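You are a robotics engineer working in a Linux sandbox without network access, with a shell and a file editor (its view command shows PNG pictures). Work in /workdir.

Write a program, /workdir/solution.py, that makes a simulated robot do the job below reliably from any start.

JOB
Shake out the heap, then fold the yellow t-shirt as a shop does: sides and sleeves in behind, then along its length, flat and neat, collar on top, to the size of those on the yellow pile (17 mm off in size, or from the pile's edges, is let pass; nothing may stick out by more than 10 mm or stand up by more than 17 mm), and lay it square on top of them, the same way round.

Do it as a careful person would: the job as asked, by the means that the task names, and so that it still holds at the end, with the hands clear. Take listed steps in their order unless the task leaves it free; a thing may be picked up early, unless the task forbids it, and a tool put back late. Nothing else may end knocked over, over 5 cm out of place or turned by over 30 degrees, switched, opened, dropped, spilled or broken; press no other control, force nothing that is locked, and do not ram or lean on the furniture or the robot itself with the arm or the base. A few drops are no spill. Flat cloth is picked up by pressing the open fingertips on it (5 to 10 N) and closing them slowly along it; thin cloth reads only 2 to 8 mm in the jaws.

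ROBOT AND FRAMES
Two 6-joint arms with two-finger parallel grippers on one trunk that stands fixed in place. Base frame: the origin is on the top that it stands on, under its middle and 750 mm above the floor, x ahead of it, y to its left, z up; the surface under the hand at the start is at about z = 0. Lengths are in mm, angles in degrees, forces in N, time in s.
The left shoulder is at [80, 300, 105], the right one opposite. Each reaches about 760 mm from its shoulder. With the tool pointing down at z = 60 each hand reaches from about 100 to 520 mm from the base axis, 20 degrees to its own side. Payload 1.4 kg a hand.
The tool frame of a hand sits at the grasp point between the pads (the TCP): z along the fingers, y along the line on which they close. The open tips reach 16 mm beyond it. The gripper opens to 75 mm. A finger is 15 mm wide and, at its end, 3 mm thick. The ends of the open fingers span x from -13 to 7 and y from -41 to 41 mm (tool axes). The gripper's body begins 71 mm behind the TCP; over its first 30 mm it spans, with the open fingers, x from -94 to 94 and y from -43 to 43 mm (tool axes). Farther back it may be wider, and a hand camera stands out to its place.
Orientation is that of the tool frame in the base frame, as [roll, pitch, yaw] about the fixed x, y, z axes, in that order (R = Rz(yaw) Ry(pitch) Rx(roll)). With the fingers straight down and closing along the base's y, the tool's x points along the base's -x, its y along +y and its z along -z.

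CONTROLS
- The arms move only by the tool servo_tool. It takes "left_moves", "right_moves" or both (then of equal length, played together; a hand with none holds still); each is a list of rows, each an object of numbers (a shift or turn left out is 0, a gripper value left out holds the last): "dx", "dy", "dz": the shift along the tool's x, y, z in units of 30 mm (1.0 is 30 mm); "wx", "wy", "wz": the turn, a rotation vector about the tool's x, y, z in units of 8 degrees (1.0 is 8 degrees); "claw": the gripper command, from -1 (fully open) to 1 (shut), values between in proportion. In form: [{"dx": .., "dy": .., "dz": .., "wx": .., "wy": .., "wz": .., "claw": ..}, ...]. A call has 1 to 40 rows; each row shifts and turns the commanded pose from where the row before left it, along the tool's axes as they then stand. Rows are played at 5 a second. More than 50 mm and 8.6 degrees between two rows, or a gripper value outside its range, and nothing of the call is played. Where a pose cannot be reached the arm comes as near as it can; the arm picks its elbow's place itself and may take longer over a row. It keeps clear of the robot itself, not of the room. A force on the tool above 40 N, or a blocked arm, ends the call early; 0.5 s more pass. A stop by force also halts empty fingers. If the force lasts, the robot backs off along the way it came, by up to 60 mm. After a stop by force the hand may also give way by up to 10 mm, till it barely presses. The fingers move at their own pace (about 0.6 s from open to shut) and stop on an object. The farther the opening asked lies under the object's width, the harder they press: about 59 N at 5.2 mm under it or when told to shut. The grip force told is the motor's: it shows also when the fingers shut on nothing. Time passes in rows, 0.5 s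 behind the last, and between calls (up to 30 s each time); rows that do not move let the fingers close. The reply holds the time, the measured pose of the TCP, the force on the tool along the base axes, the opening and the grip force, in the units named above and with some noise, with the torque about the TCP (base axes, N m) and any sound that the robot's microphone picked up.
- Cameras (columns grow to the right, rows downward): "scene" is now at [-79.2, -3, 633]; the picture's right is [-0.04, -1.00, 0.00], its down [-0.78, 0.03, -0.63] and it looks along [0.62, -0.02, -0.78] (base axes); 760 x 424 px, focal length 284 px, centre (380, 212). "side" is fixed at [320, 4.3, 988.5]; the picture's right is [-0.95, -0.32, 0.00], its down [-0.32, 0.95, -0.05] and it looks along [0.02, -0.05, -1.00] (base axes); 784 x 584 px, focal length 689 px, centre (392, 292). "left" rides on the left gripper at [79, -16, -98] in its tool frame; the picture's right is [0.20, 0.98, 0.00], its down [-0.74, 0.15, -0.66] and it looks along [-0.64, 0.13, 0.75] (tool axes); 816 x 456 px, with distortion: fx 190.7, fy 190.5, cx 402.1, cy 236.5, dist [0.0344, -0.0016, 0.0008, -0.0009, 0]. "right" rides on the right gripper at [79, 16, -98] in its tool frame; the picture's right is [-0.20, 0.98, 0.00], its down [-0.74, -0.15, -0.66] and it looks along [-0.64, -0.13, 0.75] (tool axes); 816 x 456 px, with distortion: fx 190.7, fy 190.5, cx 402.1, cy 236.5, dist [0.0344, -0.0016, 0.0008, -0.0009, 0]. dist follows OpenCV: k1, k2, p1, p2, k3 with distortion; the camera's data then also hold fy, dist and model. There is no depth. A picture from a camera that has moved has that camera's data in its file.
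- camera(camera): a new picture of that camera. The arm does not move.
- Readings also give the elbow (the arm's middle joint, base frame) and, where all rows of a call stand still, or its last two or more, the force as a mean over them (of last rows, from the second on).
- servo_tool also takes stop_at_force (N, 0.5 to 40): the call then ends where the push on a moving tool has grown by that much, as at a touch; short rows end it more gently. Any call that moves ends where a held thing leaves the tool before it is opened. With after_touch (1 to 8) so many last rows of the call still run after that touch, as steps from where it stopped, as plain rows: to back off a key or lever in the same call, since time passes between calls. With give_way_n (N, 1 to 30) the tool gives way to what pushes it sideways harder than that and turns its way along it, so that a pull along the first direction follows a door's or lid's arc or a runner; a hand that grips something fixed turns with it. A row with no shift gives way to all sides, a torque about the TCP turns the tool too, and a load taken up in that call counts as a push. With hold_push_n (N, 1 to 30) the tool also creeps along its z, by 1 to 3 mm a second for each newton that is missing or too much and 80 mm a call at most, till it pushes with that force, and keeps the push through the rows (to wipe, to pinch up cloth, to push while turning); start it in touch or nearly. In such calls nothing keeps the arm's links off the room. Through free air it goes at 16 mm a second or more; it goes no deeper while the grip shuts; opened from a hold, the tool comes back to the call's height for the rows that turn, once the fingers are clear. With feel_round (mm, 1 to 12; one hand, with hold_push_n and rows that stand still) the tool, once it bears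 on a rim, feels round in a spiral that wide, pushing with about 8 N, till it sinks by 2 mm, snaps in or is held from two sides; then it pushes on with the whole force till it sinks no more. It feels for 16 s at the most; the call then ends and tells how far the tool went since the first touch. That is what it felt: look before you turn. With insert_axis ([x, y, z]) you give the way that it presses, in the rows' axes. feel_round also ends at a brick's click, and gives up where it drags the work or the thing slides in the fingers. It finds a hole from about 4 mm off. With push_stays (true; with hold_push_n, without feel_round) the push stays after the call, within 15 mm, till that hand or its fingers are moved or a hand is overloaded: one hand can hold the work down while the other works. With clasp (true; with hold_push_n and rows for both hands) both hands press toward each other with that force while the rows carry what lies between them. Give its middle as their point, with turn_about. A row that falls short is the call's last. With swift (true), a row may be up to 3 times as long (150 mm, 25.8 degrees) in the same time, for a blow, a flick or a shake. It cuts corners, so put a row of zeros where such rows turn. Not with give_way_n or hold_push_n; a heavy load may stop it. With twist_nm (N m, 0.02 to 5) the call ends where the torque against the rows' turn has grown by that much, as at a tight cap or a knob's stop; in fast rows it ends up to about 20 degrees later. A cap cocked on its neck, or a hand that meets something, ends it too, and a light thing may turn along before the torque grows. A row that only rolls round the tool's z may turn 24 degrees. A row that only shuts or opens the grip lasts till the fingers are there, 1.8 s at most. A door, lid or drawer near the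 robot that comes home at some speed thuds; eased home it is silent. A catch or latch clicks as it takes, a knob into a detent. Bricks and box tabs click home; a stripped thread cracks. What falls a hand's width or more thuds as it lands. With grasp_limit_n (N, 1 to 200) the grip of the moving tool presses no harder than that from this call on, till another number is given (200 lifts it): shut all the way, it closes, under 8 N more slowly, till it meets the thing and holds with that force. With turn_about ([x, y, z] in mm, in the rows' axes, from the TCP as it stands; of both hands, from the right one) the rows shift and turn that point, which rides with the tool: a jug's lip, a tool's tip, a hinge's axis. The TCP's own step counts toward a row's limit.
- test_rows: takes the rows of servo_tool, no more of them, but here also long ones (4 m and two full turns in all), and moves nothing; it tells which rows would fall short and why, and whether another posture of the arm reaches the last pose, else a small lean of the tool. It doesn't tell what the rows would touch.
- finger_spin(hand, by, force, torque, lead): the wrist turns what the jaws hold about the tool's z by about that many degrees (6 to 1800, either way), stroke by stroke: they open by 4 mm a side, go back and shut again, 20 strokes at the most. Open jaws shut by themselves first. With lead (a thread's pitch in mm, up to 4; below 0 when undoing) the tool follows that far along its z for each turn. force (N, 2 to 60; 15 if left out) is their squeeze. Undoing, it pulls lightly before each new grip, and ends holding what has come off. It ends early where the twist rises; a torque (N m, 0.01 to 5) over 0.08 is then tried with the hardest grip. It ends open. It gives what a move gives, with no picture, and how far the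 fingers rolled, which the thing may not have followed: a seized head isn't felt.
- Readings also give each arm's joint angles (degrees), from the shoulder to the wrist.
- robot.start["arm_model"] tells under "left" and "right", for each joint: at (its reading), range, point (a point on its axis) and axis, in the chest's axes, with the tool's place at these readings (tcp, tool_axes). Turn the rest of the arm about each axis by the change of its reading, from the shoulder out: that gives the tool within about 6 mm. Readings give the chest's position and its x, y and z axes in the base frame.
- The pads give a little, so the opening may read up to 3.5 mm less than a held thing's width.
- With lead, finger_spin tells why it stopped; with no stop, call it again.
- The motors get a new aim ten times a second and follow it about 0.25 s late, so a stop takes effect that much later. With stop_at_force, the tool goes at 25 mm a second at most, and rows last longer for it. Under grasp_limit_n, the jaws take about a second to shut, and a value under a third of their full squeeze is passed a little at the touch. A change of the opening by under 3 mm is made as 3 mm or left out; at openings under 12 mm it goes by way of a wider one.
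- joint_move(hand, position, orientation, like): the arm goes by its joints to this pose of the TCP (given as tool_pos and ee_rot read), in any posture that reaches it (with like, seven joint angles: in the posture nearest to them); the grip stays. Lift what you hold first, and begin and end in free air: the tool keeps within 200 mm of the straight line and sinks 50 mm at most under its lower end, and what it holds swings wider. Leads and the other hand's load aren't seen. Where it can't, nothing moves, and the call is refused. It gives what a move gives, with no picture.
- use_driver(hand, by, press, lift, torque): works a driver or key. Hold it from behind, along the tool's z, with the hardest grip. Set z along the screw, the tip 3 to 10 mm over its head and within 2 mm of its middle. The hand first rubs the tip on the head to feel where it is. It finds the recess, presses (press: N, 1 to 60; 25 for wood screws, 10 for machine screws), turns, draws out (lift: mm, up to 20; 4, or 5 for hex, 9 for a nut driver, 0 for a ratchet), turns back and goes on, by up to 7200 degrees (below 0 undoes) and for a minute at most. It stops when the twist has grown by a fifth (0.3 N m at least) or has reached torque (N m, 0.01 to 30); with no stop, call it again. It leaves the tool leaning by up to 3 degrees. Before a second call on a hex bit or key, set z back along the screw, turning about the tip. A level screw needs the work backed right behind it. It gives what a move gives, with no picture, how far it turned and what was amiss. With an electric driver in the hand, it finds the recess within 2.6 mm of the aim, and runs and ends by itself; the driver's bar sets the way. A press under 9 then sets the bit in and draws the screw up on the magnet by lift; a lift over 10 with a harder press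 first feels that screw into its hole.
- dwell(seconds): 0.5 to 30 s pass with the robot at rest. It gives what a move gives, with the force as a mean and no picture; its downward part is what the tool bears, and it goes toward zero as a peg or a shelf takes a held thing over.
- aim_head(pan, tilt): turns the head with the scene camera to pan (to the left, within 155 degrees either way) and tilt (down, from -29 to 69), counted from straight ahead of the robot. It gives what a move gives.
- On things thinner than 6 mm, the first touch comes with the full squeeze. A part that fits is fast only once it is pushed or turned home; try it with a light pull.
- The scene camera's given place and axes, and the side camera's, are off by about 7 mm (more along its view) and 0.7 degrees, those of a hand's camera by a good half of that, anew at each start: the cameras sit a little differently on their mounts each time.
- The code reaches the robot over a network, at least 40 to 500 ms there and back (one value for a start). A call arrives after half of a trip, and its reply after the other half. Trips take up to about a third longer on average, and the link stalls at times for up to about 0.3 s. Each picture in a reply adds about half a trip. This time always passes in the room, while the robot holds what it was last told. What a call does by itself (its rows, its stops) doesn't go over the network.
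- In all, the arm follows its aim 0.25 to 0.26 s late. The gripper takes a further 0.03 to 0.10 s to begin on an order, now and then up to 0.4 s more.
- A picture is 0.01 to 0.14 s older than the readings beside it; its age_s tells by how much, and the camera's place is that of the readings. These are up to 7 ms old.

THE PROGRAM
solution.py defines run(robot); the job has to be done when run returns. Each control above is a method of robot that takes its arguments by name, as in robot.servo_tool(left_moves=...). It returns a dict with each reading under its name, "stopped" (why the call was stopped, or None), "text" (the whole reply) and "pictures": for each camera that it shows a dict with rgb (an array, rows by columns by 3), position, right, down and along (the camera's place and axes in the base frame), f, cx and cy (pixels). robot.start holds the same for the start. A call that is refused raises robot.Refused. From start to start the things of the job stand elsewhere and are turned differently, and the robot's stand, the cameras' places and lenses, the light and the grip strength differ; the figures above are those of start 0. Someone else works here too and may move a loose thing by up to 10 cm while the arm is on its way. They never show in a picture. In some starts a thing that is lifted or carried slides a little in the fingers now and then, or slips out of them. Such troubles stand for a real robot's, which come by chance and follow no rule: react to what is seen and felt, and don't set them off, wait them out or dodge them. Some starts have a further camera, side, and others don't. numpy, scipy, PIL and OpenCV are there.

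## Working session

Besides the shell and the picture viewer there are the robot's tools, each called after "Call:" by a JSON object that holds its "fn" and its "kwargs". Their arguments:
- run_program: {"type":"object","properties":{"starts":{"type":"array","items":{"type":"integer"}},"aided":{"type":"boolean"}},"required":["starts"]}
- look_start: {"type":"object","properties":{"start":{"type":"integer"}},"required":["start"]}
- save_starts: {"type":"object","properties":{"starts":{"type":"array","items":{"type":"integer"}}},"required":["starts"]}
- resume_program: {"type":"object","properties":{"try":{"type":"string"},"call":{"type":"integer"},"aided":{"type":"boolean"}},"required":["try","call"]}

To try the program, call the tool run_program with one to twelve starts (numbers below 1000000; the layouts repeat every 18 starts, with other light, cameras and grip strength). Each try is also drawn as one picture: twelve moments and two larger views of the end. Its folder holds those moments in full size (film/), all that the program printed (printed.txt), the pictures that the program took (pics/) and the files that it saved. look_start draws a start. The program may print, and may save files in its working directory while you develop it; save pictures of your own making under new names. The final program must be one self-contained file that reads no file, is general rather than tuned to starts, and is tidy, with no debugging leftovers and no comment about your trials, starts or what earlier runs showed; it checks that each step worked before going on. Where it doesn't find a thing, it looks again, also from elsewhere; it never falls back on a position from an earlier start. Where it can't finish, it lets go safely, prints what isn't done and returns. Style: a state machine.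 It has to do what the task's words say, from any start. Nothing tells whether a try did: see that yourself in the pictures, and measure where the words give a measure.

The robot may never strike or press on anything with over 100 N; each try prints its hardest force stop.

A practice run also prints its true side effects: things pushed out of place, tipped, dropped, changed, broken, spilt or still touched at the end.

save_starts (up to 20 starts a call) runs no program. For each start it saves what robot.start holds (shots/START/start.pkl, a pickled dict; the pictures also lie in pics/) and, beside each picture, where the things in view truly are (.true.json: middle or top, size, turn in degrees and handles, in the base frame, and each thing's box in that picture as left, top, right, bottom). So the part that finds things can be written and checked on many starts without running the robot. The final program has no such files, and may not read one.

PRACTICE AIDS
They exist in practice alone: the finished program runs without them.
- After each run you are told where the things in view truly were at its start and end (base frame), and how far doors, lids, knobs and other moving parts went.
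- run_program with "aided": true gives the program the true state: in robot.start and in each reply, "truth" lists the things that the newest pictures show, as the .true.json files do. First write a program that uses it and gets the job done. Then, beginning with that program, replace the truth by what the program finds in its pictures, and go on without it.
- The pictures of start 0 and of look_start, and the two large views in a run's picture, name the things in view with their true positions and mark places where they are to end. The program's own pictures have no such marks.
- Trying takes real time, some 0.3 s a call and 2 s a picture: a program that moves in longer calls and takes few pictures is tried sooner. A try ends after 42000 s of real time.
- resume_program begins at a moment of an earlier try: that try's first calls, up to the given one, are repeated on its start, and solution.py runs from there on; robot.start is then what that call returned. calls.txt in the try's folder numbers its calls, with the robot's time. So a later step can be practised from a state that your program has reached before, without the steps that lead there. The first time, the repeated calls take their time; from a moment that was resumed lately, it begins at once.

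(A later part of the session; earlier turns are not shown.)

```bash
cd /workdir && ls && wc -l src/*.py && cat src/a_arm.py src/b_motion.py
```

```text
__pycache__
build.py
chk.py
cls.py
compl.py
dev.py
devx.py
dry.py
dry2.py
dry3.py
dry4.py
dry5.py
dryx.py
ed.py
ends.py
expv.py
fake.py
fitballs.py
foldv.py
hangs.py
hangv.py
held.py
hemall.py
hemstat.py
hemv.py
hs.py
kin.py
kintest.py
last.py
lastpics.py
layv.py
montage.py
ov.py
pics
pics.py
probe.py
pt.py
runs
seqv.py
sheet.py
shots
show.py
sidev.py
sl.sh
slots
slv.py
solution.py
src
stackv.py
stages.py
start0
stereo.py
sumlog.py
t1.py
t2.py
t3.py
t4.py
t5.py
t6.py
t7.py
t8.py
tops.py
touchz.py
truth.py
v
vis.py
  141 src/a_arm.py
  262 src/b_motion.py
  288 src/c_vision.py
  347 src/d_skills.py
  534 src/e_job.py
 1572 total
"""Shakes out a heaped t-shirt, folds it as a shop does and lays it on the pile of folded ones."""
import contextlib
import re

import cv2
import numpy as np
from scipy import ndimage
from scipy.spatial.transform import Rotation

# ------------------------------------------------------------------ geometry

UP = np.array([0.0, 0.0, 1.0])


def unit(v):
    v = np.asarray(v, float)
    return v / np.maximum(np.linalg.norm(v, axis=-1, keepdims=True), 1e-9)


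def direction(degrees):
    return np.array([np.cos(np.radians(degrees)), np.sin(np.radians(degrees))])


def bearing(v):
    return float(np.degrees(np.arctan2(v[1], v[0])))


def wrap(degrees):
    return (degrees + 180.0) % 360.0 - 180.0


def at(xy, z):
    return np.array([xy[0], xy[1], z], float)


def turn2(degrees):
    c, s = direction(degrees)
    return np.array([[c, -s], [s, c]])


def rotation(vectors):
    """Rotation matrices for an array of rotation vectors in degrees."""
    vectors = np.asarray(vectors, float)
    return Rotation.from_rotvec(vectors.reshape(-1, 3), degrees=True).as_matrix().reshape(vectors.shape + (3,))


def rotation_vector(matrices):
    return Rotation.from_matrix(matrices).as_rotvec(degrees=True)


def attitude(heading, lean=0.0, toward=None):
    """A hand's attitude: the swing of its fingertips from straight down (x, y), and its heading.

    The fingers close across the heading, and the hand's camera rides behind it."""
    return np.append(lean * direction(heading if toward is None else toward), heading)


def tool_frame(swing, heading):
    nil = np.zeros_like(swing[..., 0])
    lean = rotation(np.stack([swing[..., 1], -swing[..., 0], nil], -1))
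    return lean @ (rotation(np.asarray(heading)[..., None] * UP) * [-1, 1, -1])


def attitude_of(frame):
    z = frame[:, 2]
    swing = unit(z[:2]) * np.degrees(np.arccos(np.clip(-z[2], -1, 1)))
    return np.append(swing, bearing(-tool_frame(swing, 0.0).T[0] @ frame[:, :2] * [-1, -1]))


# ------------------------------------------------------------------ the arms

HANDS = ("left", "right")
SIDE = {"left": 1.0, "right": -1.0}
OTHER = {"left": "right", "right": "left"}
UPPER_ARM, FOREARM, FOREARM_BEND, WRIST, HAND, HAND_OFFSET = 264.0, 252.2, 13.8, 74.0, 166.3, 44.0
JOINT_RANGE = np.array([[-148, 148], [-88, 118], [2, 175], [-88, 88], [-88, 88], [-118, 118]], float)
TIP = 16.0
# Balls (x, y, z, radius) that cover the gripper and its camera, in the left tool's frame.
HAND_BALLS = np.array([[-4, 0, 8, 10], [-8, 53, -36, 11], [-12, -52, -28, 14], [-82, 46, -57, 11],
                       [-85, -51, -60, 12], [-45, 0, -140, 30], [90, -20, -103, 10], [29, -10, -120, 8]], float)
# Radii of the balls on the wrist, its motor, the forearm from its end to its heel, the elbow and the upper arm.
ARM_RADII = np.array([41, 41, 56, 30, 54, 54, 80, 43, 43], float)
BALL_RADII = np.concatenate([HAND_BALLS[:, 3], ARM_RADII])


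def shoulder(hand):
    return np.array([60.0, 300.0 * SIDE[hand], 105.0])


def solve_arm(hand, pos, rot):
    """For arrays of tool poses: the room left to the joint limits, and the balls that cover the arm."""
    x, z = rot[..., 0], rot[..., 2]
    base = shoulder(hand)
    wrist = pos - HAND * z - HAND_OFFSET * x
    w = wrist - base
    out = unit(w * [1, 1, 0])
    across = np.stack([-out[..., 1], out[..., 0], out[..., 2]], -1)
    pitch = np.arctan2((z * out).sum(-1), z[..., 2])
    pitch = np.where(pitch < -np.pi / 2, pitch + 2 * np.pi, pitch)
    sin, cos = np.sin(pitch)[..., None], np.cos(pitch)[..., None]
    r = (w * out).sum(-1) - 20.0 - WRIST * sin[..., 0]
    h = w[..., 2] - WRIST * cos[..., 0]
    span = np.hypot(r, h)
    bend = np.arccos(np.clip((span ** 2 - UPPER_ARM ** 2 - FOREARM ** 2) / (2 * UPPER_ARM * FOREARM), -1, 1))
    lift = np.arctan2(r, h) - np.arctan2(FOREARM * np.sin(bend), UPPER_ARM + FOREARM * np.cos(bend))
    unrolled = cos * out - sin * UP
    roll = np.arctan2((np.cross(unrolled, x) * z).sum(-1), (unrolled * x).sum(-1))
    joints = np.degrees(np.stack([np.arctan2(out[..., 1], out[..., 0]), lift, bend, pitch - lift - bend,
                                  np.arcsin(np.clip((z * across).sum(-1), -1, 1)), roll], -1))
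    joints += [0, 0, FOREARM_BEND, -FOREARM_BEND, 0, 0]
    slack = np.minimum(joints - JOINT_RANGE[:, 0], JOINT_RANGE[:, 1] - joints).min(-1)
    slack = np.minimum(slack, (UPPER_ARM + FOREARM - span) / 2)
    root = base + 20.0 * out
    elbow = root + UPPER_ARM * (np.sin(lift)[..., None] * out + np.cos(lift)[..., None] * UP)
    crook = (lift + bend + np.radians(FOREARM_BEND - 90))[..., None]
    heel = elbow + 60.0 * (np.sin(crook) * out + np.cos(crook) * UP)
    knuckle = wrist - WRIST * (sin * out + cos * UP)
    local = HAND_BALLS[:, :3] * [1, SIDE[hand], 1]
    on_hand = pos[..., None, :] + local @ np.swapaxes(rot, -1, -2)
    on_arm = np.stack([wrist, wrist - 62 * unrolled, knuckle, (2 * knuckle + elbow) / 3, (knuckle + 2 * elbow) / 3,
                       heel, elbow, (2 * elbow + root) / 3, (elbow + 2 * root) / 3], -2)
    return slack, np.concatenate([on_hand, on_arm], -2)


def body_gap(hand, balls):
    """Distance of an arm from the head's post, the arms' bases and plates, and its own upper arm."""
    n = len(HAND_BALLS)
    x, y, z = balls[..., 0], balls[..., 1], balls[..., 2]
    post = np.minimum(np.hypot(x + 0.3 * z, y) - 34, np.sqrt(x * x + y * y + np.maximum(z - 71, 0) ** 2) - 48)
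    ahead, above = (x - 60) ** 2, np.maximum(z - 95, 0) ** 2
    plates = np.sqrt(ahead + np.maximum(abs(abs(y) - 300) - 87, 0) ** 2 + z * z) - 68
    other = np.sqrt(ahead + (y + 300 * SIDE[hand]) ** 2 + above) - 73
    own = np.sqrt(ahead + (y - 300 * SIDE[hand]) ** 2 + above) - 73
    gap = (np.minimum(post, other) - BALL_RADII).min(-1)
    gap = np.minimum(gap, (np.minimum(own, plates) - BALL_RADII)[..., :n + 3].min(-1))
    return np.minimum(gap, ball_gap(balls[..., :n, :], balls[..., -3:, :], BALL_RADII[:n], BALL_RADII[-3:]))


def ball_gap(a, b, radii_a=BALL_RADII, radii_b=BALL_RADII):
    square = (a * a).sum(-1)[..., :, None] + (b * b).sum(-1)[..., None, :] - 2 * a @ np.swapaxes(b, -1, -2)
    return (np.sqrt(np.maximum(square, 0)) - radii_a[:, None] - radii_b).min((-1, -2))


# ------------------------------------------------------------------ moving

OPEN_GAP = 75.0
EXTRA_LEAN = np.arange(-30.0, 116.0, 5.0)
EXTRA_TWIST = np.arange(-48.0, 49.0, 8.0)
SLACK_WANTED, GAP_WANTED = 7.0, 18.0
DETOURS = ((130.0, 20.0), (200.0, 60.0), (60.0, 110.0))


class Trouble(Exception):
    """A step did not work; the state machine looks afresh."""


class Blocked(Trouble):
    """The arms have no clear way for a move."""


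class Goal:
    """Where a hand is to be at the end of a leg. What is None stays; a firm attitude is not to be bent."""

    def __init__(self, pos=None, att=None, gap=None, firm=False, by=(0.0, 0.0, 0.0)):
        self.pos, self.att, self.gap, self.firm, self.by = pos, att, gap, firm, by

    def pose_from(self, pos, att):
        return (pos if self.pos is None else self.pos) + self.by, att if self.att is None else self.att


class Leg:
    """A straight piece of a move, for one or both hands, at so many mm a row. A free leg may take a detour."""

    def __init__(self, goals, pace=46.0, rows=1, free=False):
        self.goals, self.pace, self.rows, self.free = goals, pace, rows, free


def radial(hand, pos):
    return unit(np.asarray(pos)[..., :2] - shoulder(hand)[:2])


def rows_needed(track, pace):
    """For each step of a track, the share of a row that its shift or its turn takes."""
    frames = tool_frame(track[:, 3:5], track[:, 5])
    turns = np.linalg.norm(rotation_vector(np.swapaxes(frames[:-1], 1, 2) @ frames[1:]), axis=1)
    return np.maximum(np.linalg.norm(np.diff(track[:, :3], axis=0), axis=1) / pace, turns / 8.3)


class Arms:
    """Plans and plays moves in the base frame, and keeps track of the commanded poses."""

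    def __init__(self, robot):
        self.robot = robot
        self.reading = robot.start
        self.pos, self.att, self.gap = {}, {}, {}
        self.walls = []
        for hand in HANDS:
            self.adopt_reading(hand)

    def tcp(self, hand):
        return np.array(self.reading[hand + "_tool_pos"], float)

    def frame(self, hand):
        return Rotation.from_euler("xyz", self.reading[hand + "_ee_rot"], degrees=True).as_matrix()

    def opening(self, hand):
        return self.reading[hand + "_finger_gap"]

    def squeeze(self, hand):
        return self.reading[hand + "_grip_force"]

    def lag(self, hand):
        return np.linalg.norm(self.tcp(hand) - self.pos[hand])

    def adopt_reading(self, hand):
        self.pos[hand], self.att[hand] = self.tcp(hand), attitude_of(self.frame(hand))
        self.gap[hand] = min(self.opening(hand), OPEN_GAP) if self.opening(hand) > 14 else 0.0

    def strain(self, hand, pos, frame, other=None):
        """How far poses fall short of the wanted room to the joint limits, the robot and the room; 0 is fine."""
        slack, balls = solve_arm(hand, pos, frame)
        gap = body_gap(hand, balls)
        if other is not None:
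            gap = np.minimum(gap, ball_gap(balls, other))
        gap = np.minimum(gap, (balls[..., 3:, 2] - BALL_RADII[3:]).min(-1))
        for normal, offset in self.walls:
            gap = np.minimum(gap, (offset - balls[..., :2] @ normal - np.minimum(BALL_RADII, 56)).min(-1))
        return np.maximum(np.maximum((SLACK_WANTED - slack) / SLACK_WANTED, (GAP_WANTED - gap) / GAP_WANTED), 0)

    def leaned_clear(self, hand, pos, att, way):
        """The attitude with the least lean added in a direction that leaves the arm clear."""
        leans = np.arange(0, 120, 2.5)
        swings = att[:2] + leans[:, None] * way
        strain = self.strain(hand, pos, tool_frame(swings, np.full(len(leans), att[2])))
        return np.append(swings[np.argmin(strain + 2e-3 * leans)], att[2])

    def goal(self, hand, pos):
        """A goal at which the hand leans away from its shoulder, the more the higher it is."""
        return Goal(pos, attitude(bearing(radial(hand, pos)), max(0.21 * (pos[2] - 105), 10.0)))

    def stance(self, wishes, play=45.0):
        """For hands that are to pinch at (place, heading): the nearest clear attitudes with level fingertips."""
        turns, leans = (a.ravel() for a in np.meshgrid(np.linspace(-play, play, 19), np.arange(-10.0, 51.0, 5.0)))
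        options = []
        for hand, (xy, heading) in wishes.items():
            atts = np.array([attitude(heading + turn, lean) for turn, lean in zip(turns, leans)])
            frames = tool_frame(atts[:, :2], atts[:, 2])
            strain = np.max([self.strain(hand, at(xy, z), frames) for z in (TIP, 55.0)], 0)
            cost = 12 * strain + 12 * strain ** 2 + (turns / 30) ** 2 + (leans / 30) ** 2
            best = np.argsort(cost)[:170]
            options.append((atts[best], cost[best], solve_arm(hand, at(xy, TIP), frames[best])[1]))
        if len(options) == 1:
            return dict(zip(wishes, options[0][0]))
        (atts, cost, balls), (other_atts, other_cost, other_balls) = options
        crowding = np.maximum(1.4 - ball_gap(balls[:, None], other_balls) / GAP_WANTED, 0)
        total = cost[:, None] + other_cost + 12 * crowding + 12 * crowding ** 2
        first, second = np.unravel_index(total.argmin(), total.shape)
        return dict(zip(wishes, (atts[first], other_atts[second])))

    def sample(self, legs, start):
        """Cuts legs into short steps: for each hand the positions, the attitudes wished and their firmness."""
        hands = [hand for hand in HANDS if any(hand in leg.goals for leg in legs)]
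        track = {hand: [np.concatenate([*start[hand], [1.0]])] for hand in hands}
        ends = []
        for leg in legs:
            last, new = {hand: track[hand][-1] for hand in hands}, {}
            for hand in hands:
                goal = leg.goals.get(hand, Goal(firm=last[hand][6] > 0))
                new[hand] = np.concatenate([*goal.pose_from(last[hand][:3], last[hand][3:6]), [float(goal.firm)]])
                if not goal.firm:
                    new[hand][3:6] = self.leaned_clear(hand, new[hand][:3], new[hand][3:6], radial(hand, new[hand]))
                was, now = (bearing(radial(hand, row[:3])) for row in (last[hand], new[hand]))
                new[hand][5] = last[hand][5] + wrap(now - was) + wrap(new[hand][5] - now) - wrap(last[hand][5] - was)
            steps = int(max(max(np.linalg.norm(new[hand][:3] - last[hand][:3]) / 14,
                                np.linalg.norm(new[hand][3:6] - last[hand][3:6]) / 7) for hand in hands)) + 1
            for hand in hands:
                rows = np.linspace(last[hand], new[hand], steps + 1)[1:]
                rows[:-1, 6] = min(last[hand][6], new[hand][6]) if len(ends) else 0.0
                track[hand].extend(rows)
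            ends.append(len(track[hands[0]]) - 1)
        return {hand: np.array(rows) for hand, rows in track.items()}, ends

    def ease(self, hand, track, other):
        """Leans and twists the hand along a track, as little as will keep the arm clear."""
        pos, att = track[:, :3], track[:, 3:6]
        if self.strain(hand, pos, tool_frame(att[:, :2], att[:, 2]), other)[1:].max() == 0:
            return att
        out = radial(hand, pos)
        swing = att[:, None, None, :2] + EXTRA_LEAN[:, None, None] * out[:, None, None, :]
        frames = tool_frame(swing, att[:, None, None, 2] + EXTRA_TWIST).astype(np.float32)
        strain = self.strain(hand, pos[:, None, None, :], frames, None if other is None else other[:, None, None])
        bent = (EXTRA_LEAN[:, None] / 40) ** 2 + (EXTRA_TWIST / 25) ** 2
        cost = 40 * strain + 60 * strain ** 2 + bent * (1 + 3000 * track[:, 6, None, None])
        total, moves = cost[0] + 1e6 * bent, []
        shifts = [(i, j) for i in (0, -1, 1) for j in (0, -1, 1)]
        for step_cost in cost[1:]:
            padded = np.pad(total, 1, constant_values=1e12)
            options = np.stack([padded[1 + i:1 + i + bent.shape[0], 1 + j:1 + j + bent.shape[1]]
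                                + 0.3 * (abs(i) + abs(j)) for i, j in shifts])
            moves.append(options.argmin(0))
            total = options.min(0) + step_cost
        cells = [np.array(np.unravel_index(total.argmin(), total.shape))]
        for move in moves[::-1]:
            cells.append(cells[-1] + shifts[move[tuple(cells[-1])]])
        cells = np.array(cells[::-1])
        extra = np.stack([EXTRA_LEAN[cells[:, 0]], EXTRA_TWIST[cells[:, 1]]], -1)
        loose = np.flatnonzero(track[:-1, 6] == 0)
        extra[loose] = (extra[loose - 1] + 2 * extra[loose] + extra[loose + 1]) / 4
        return att + np.column_stack([extra[:, :1] * out, extra[:, 1]])

    def plan(self, legs, start=None):
        """Returns the tracks of the hands that move, the steps at which the legs end, and the worst strain."""
        start = start or {hand: (self.pos[hand], self.att[hand]) for hand in HANDS}
        tracks, ends = self.sample(legs, start)

        def arm_along(hand):
            if hand not in tracks:
                pos, att = start[hand]
                return np.repeat(solve_arm(hand, pos, tool_frame(att[:2], att[2]))[1][None], ends[-1] + 1, 0)
            track = tracks[hand]
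            return solve_arm(hand, track[:, :3], tool_frame(track[:, 3:5], track[:, 5]))[1]

        for order, hand in enumerate(tracks):
            other = None if order == 0 and len(tracks) == 2 else arm_along(OTHER[hand])
            tracks[hand][:, 3:6] = self.ease(hand, tracks[hand], other)
        worst = 0.0
        for hand, track in tracks.items():
            strain = self.strain(hand, track[:, :3], tool_frame(track[:, 3:5], track[:, 5]), arm_along(OTHER[hand]))
            worst = max(worst, float(np.where(strain > strain[0], strain, np.minimum(strain, 0.9))[1:].max()))
        return tracks, ends, worst

    def with_detours(self, legs, ahead, above):
        """The legs with a waypoint put into each free one, ahead of and above its end that is nearer the arm's base."""
        places, result = {hand: (self.pos[hand], self.att[hand]) for hand in HANDS}, []
        for leg in legs:
            ends = {hand: goal.pose_from(*places[hand]) for hand, goal in leg.goals.items()}
            if leg.free:
                nearer = {hand: min(places[hand], end, key=lambda pose: np.linalg.norm(pose[0] - shoulder(hand)))
                          for hand, end in ends.items()}
                result.append(Leg({hand: Goal(pos + [ahead, 0, above], att) for hand, (pos, att) in nearer.items()}))
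            result.append(leg)
            places.update(ends)
        return result

    def move(self, legs, **options):
        tracks, ends, strain = self.plan(legs)
        direct = legs
        for detour in DETOURS if any(leg.free for leg in legs) else ():
            if strain > 0.6:
                longer = self.with_detours(direct, *detour)
                plan = self.plan(longer)
                if plan[2] < strain:
                    legs, (tracks, ends, strain) = longer, plan
        if strain > 1.3:
            raise Blocked("no clear way for the arm")
        poses, gaps = {hand: [] for hand in tracks}, dict(self.gap)
        first = 0
        for leg, last in zip(legs, ends):
            effort = np.max([rows_needed(track[first:last + 1], leg.pace) for track in tracks.values()], 0)
            clock = np.concatenate([[0], np.cumsum(effort + 1e-6)])
            count = max(leg.rows, int(np.ceil(clock[-1] - 1e-3)))
            for hand, track in tracks.items():
                was, wanted = gaps[hand], leg.goals.get(hand, Goal()).gap
                gaps[hand] = was if wanted is None else wanted
                for share in np.arange(1, count + 1) / count:
                    pose = np.array([np.interp(share * clock[-1], clock, track[first:last + 1, k]) for k in range(6)])
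                    poses[hand].append((pose[:3], pose[3:], was + share * (gaps[hand] - was)))
            first = last
        self.play(poses, **options)

    def rows(self, hand, poses):
        pos, frame, rows = self.pos[hand], tool_frame(self.att[hand][:2], self.att[hand][2]), []
        for next_pos, att, gap in poses:
            next_frame = tool_frame(att[:2], att[2])
            values = [*frame.T @ (next_pos - pos) / 30, *rotation_vector(frame.T @ next_frame) / 8, 1 - 2 * gap / OPEN_GAP]
            rows.append({key: float(value) for key, value in zip(("dx", "dy", "dz", "wx", "wy", "wz", "claw"), values)})
            pos, frame = next_pos, next_frame
        return rows

    def play(self, poses, **options):
        """Takes hands through poses, each a position, an attitude and an opening; goes on after a row that falls short."""
        played, count = 0, len(next(iter(poses.values())))
        while played < count:
            moves = {hand + "_moves": self.rows(hand, poses[hand][played:played + 40]) for hand in poses}
            self.reading = self.robot.servo_tool(**moves, **options)
            if self.reading["stopped"]:
                for hand in poses:
                    self.adopt_reading(hand)
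                raise Trouble("a move was stopped")
            short = re.search(r"out of reach.*?rows? (\d+)", self.reading["text"])
            played = min(played + (int(short[1]) if short else 40), count)
            for hand in poses:
                self.pos[hand], self.att[hand], self.gap[hand] = poses[hand][played - 1]
            if any(self.lag(hand) > (45 if self.pos[hand][2] < 70 else 14 if short else 38) for hand in poses):
                raise Trouble("a move ended short of its goal")

    def realign(self, hand):
        """Sends a hand that stands free to the pose that is kept for it here, should it be elsewhere."""
        if self.lag(hand) > 9:
            frame = Rotation.from_matrix(tool_frame(self.att[hand][:2], self.att[hand][2]))
            self.reading = self.robot.joint_move(hand=hand, position=self.pos[hand].tolist(),
                                                 orientation=frame.as_euler("xyz", degrees=True).tolist(),
                                                 like=self.reading[hand + "_joint angles"])
```

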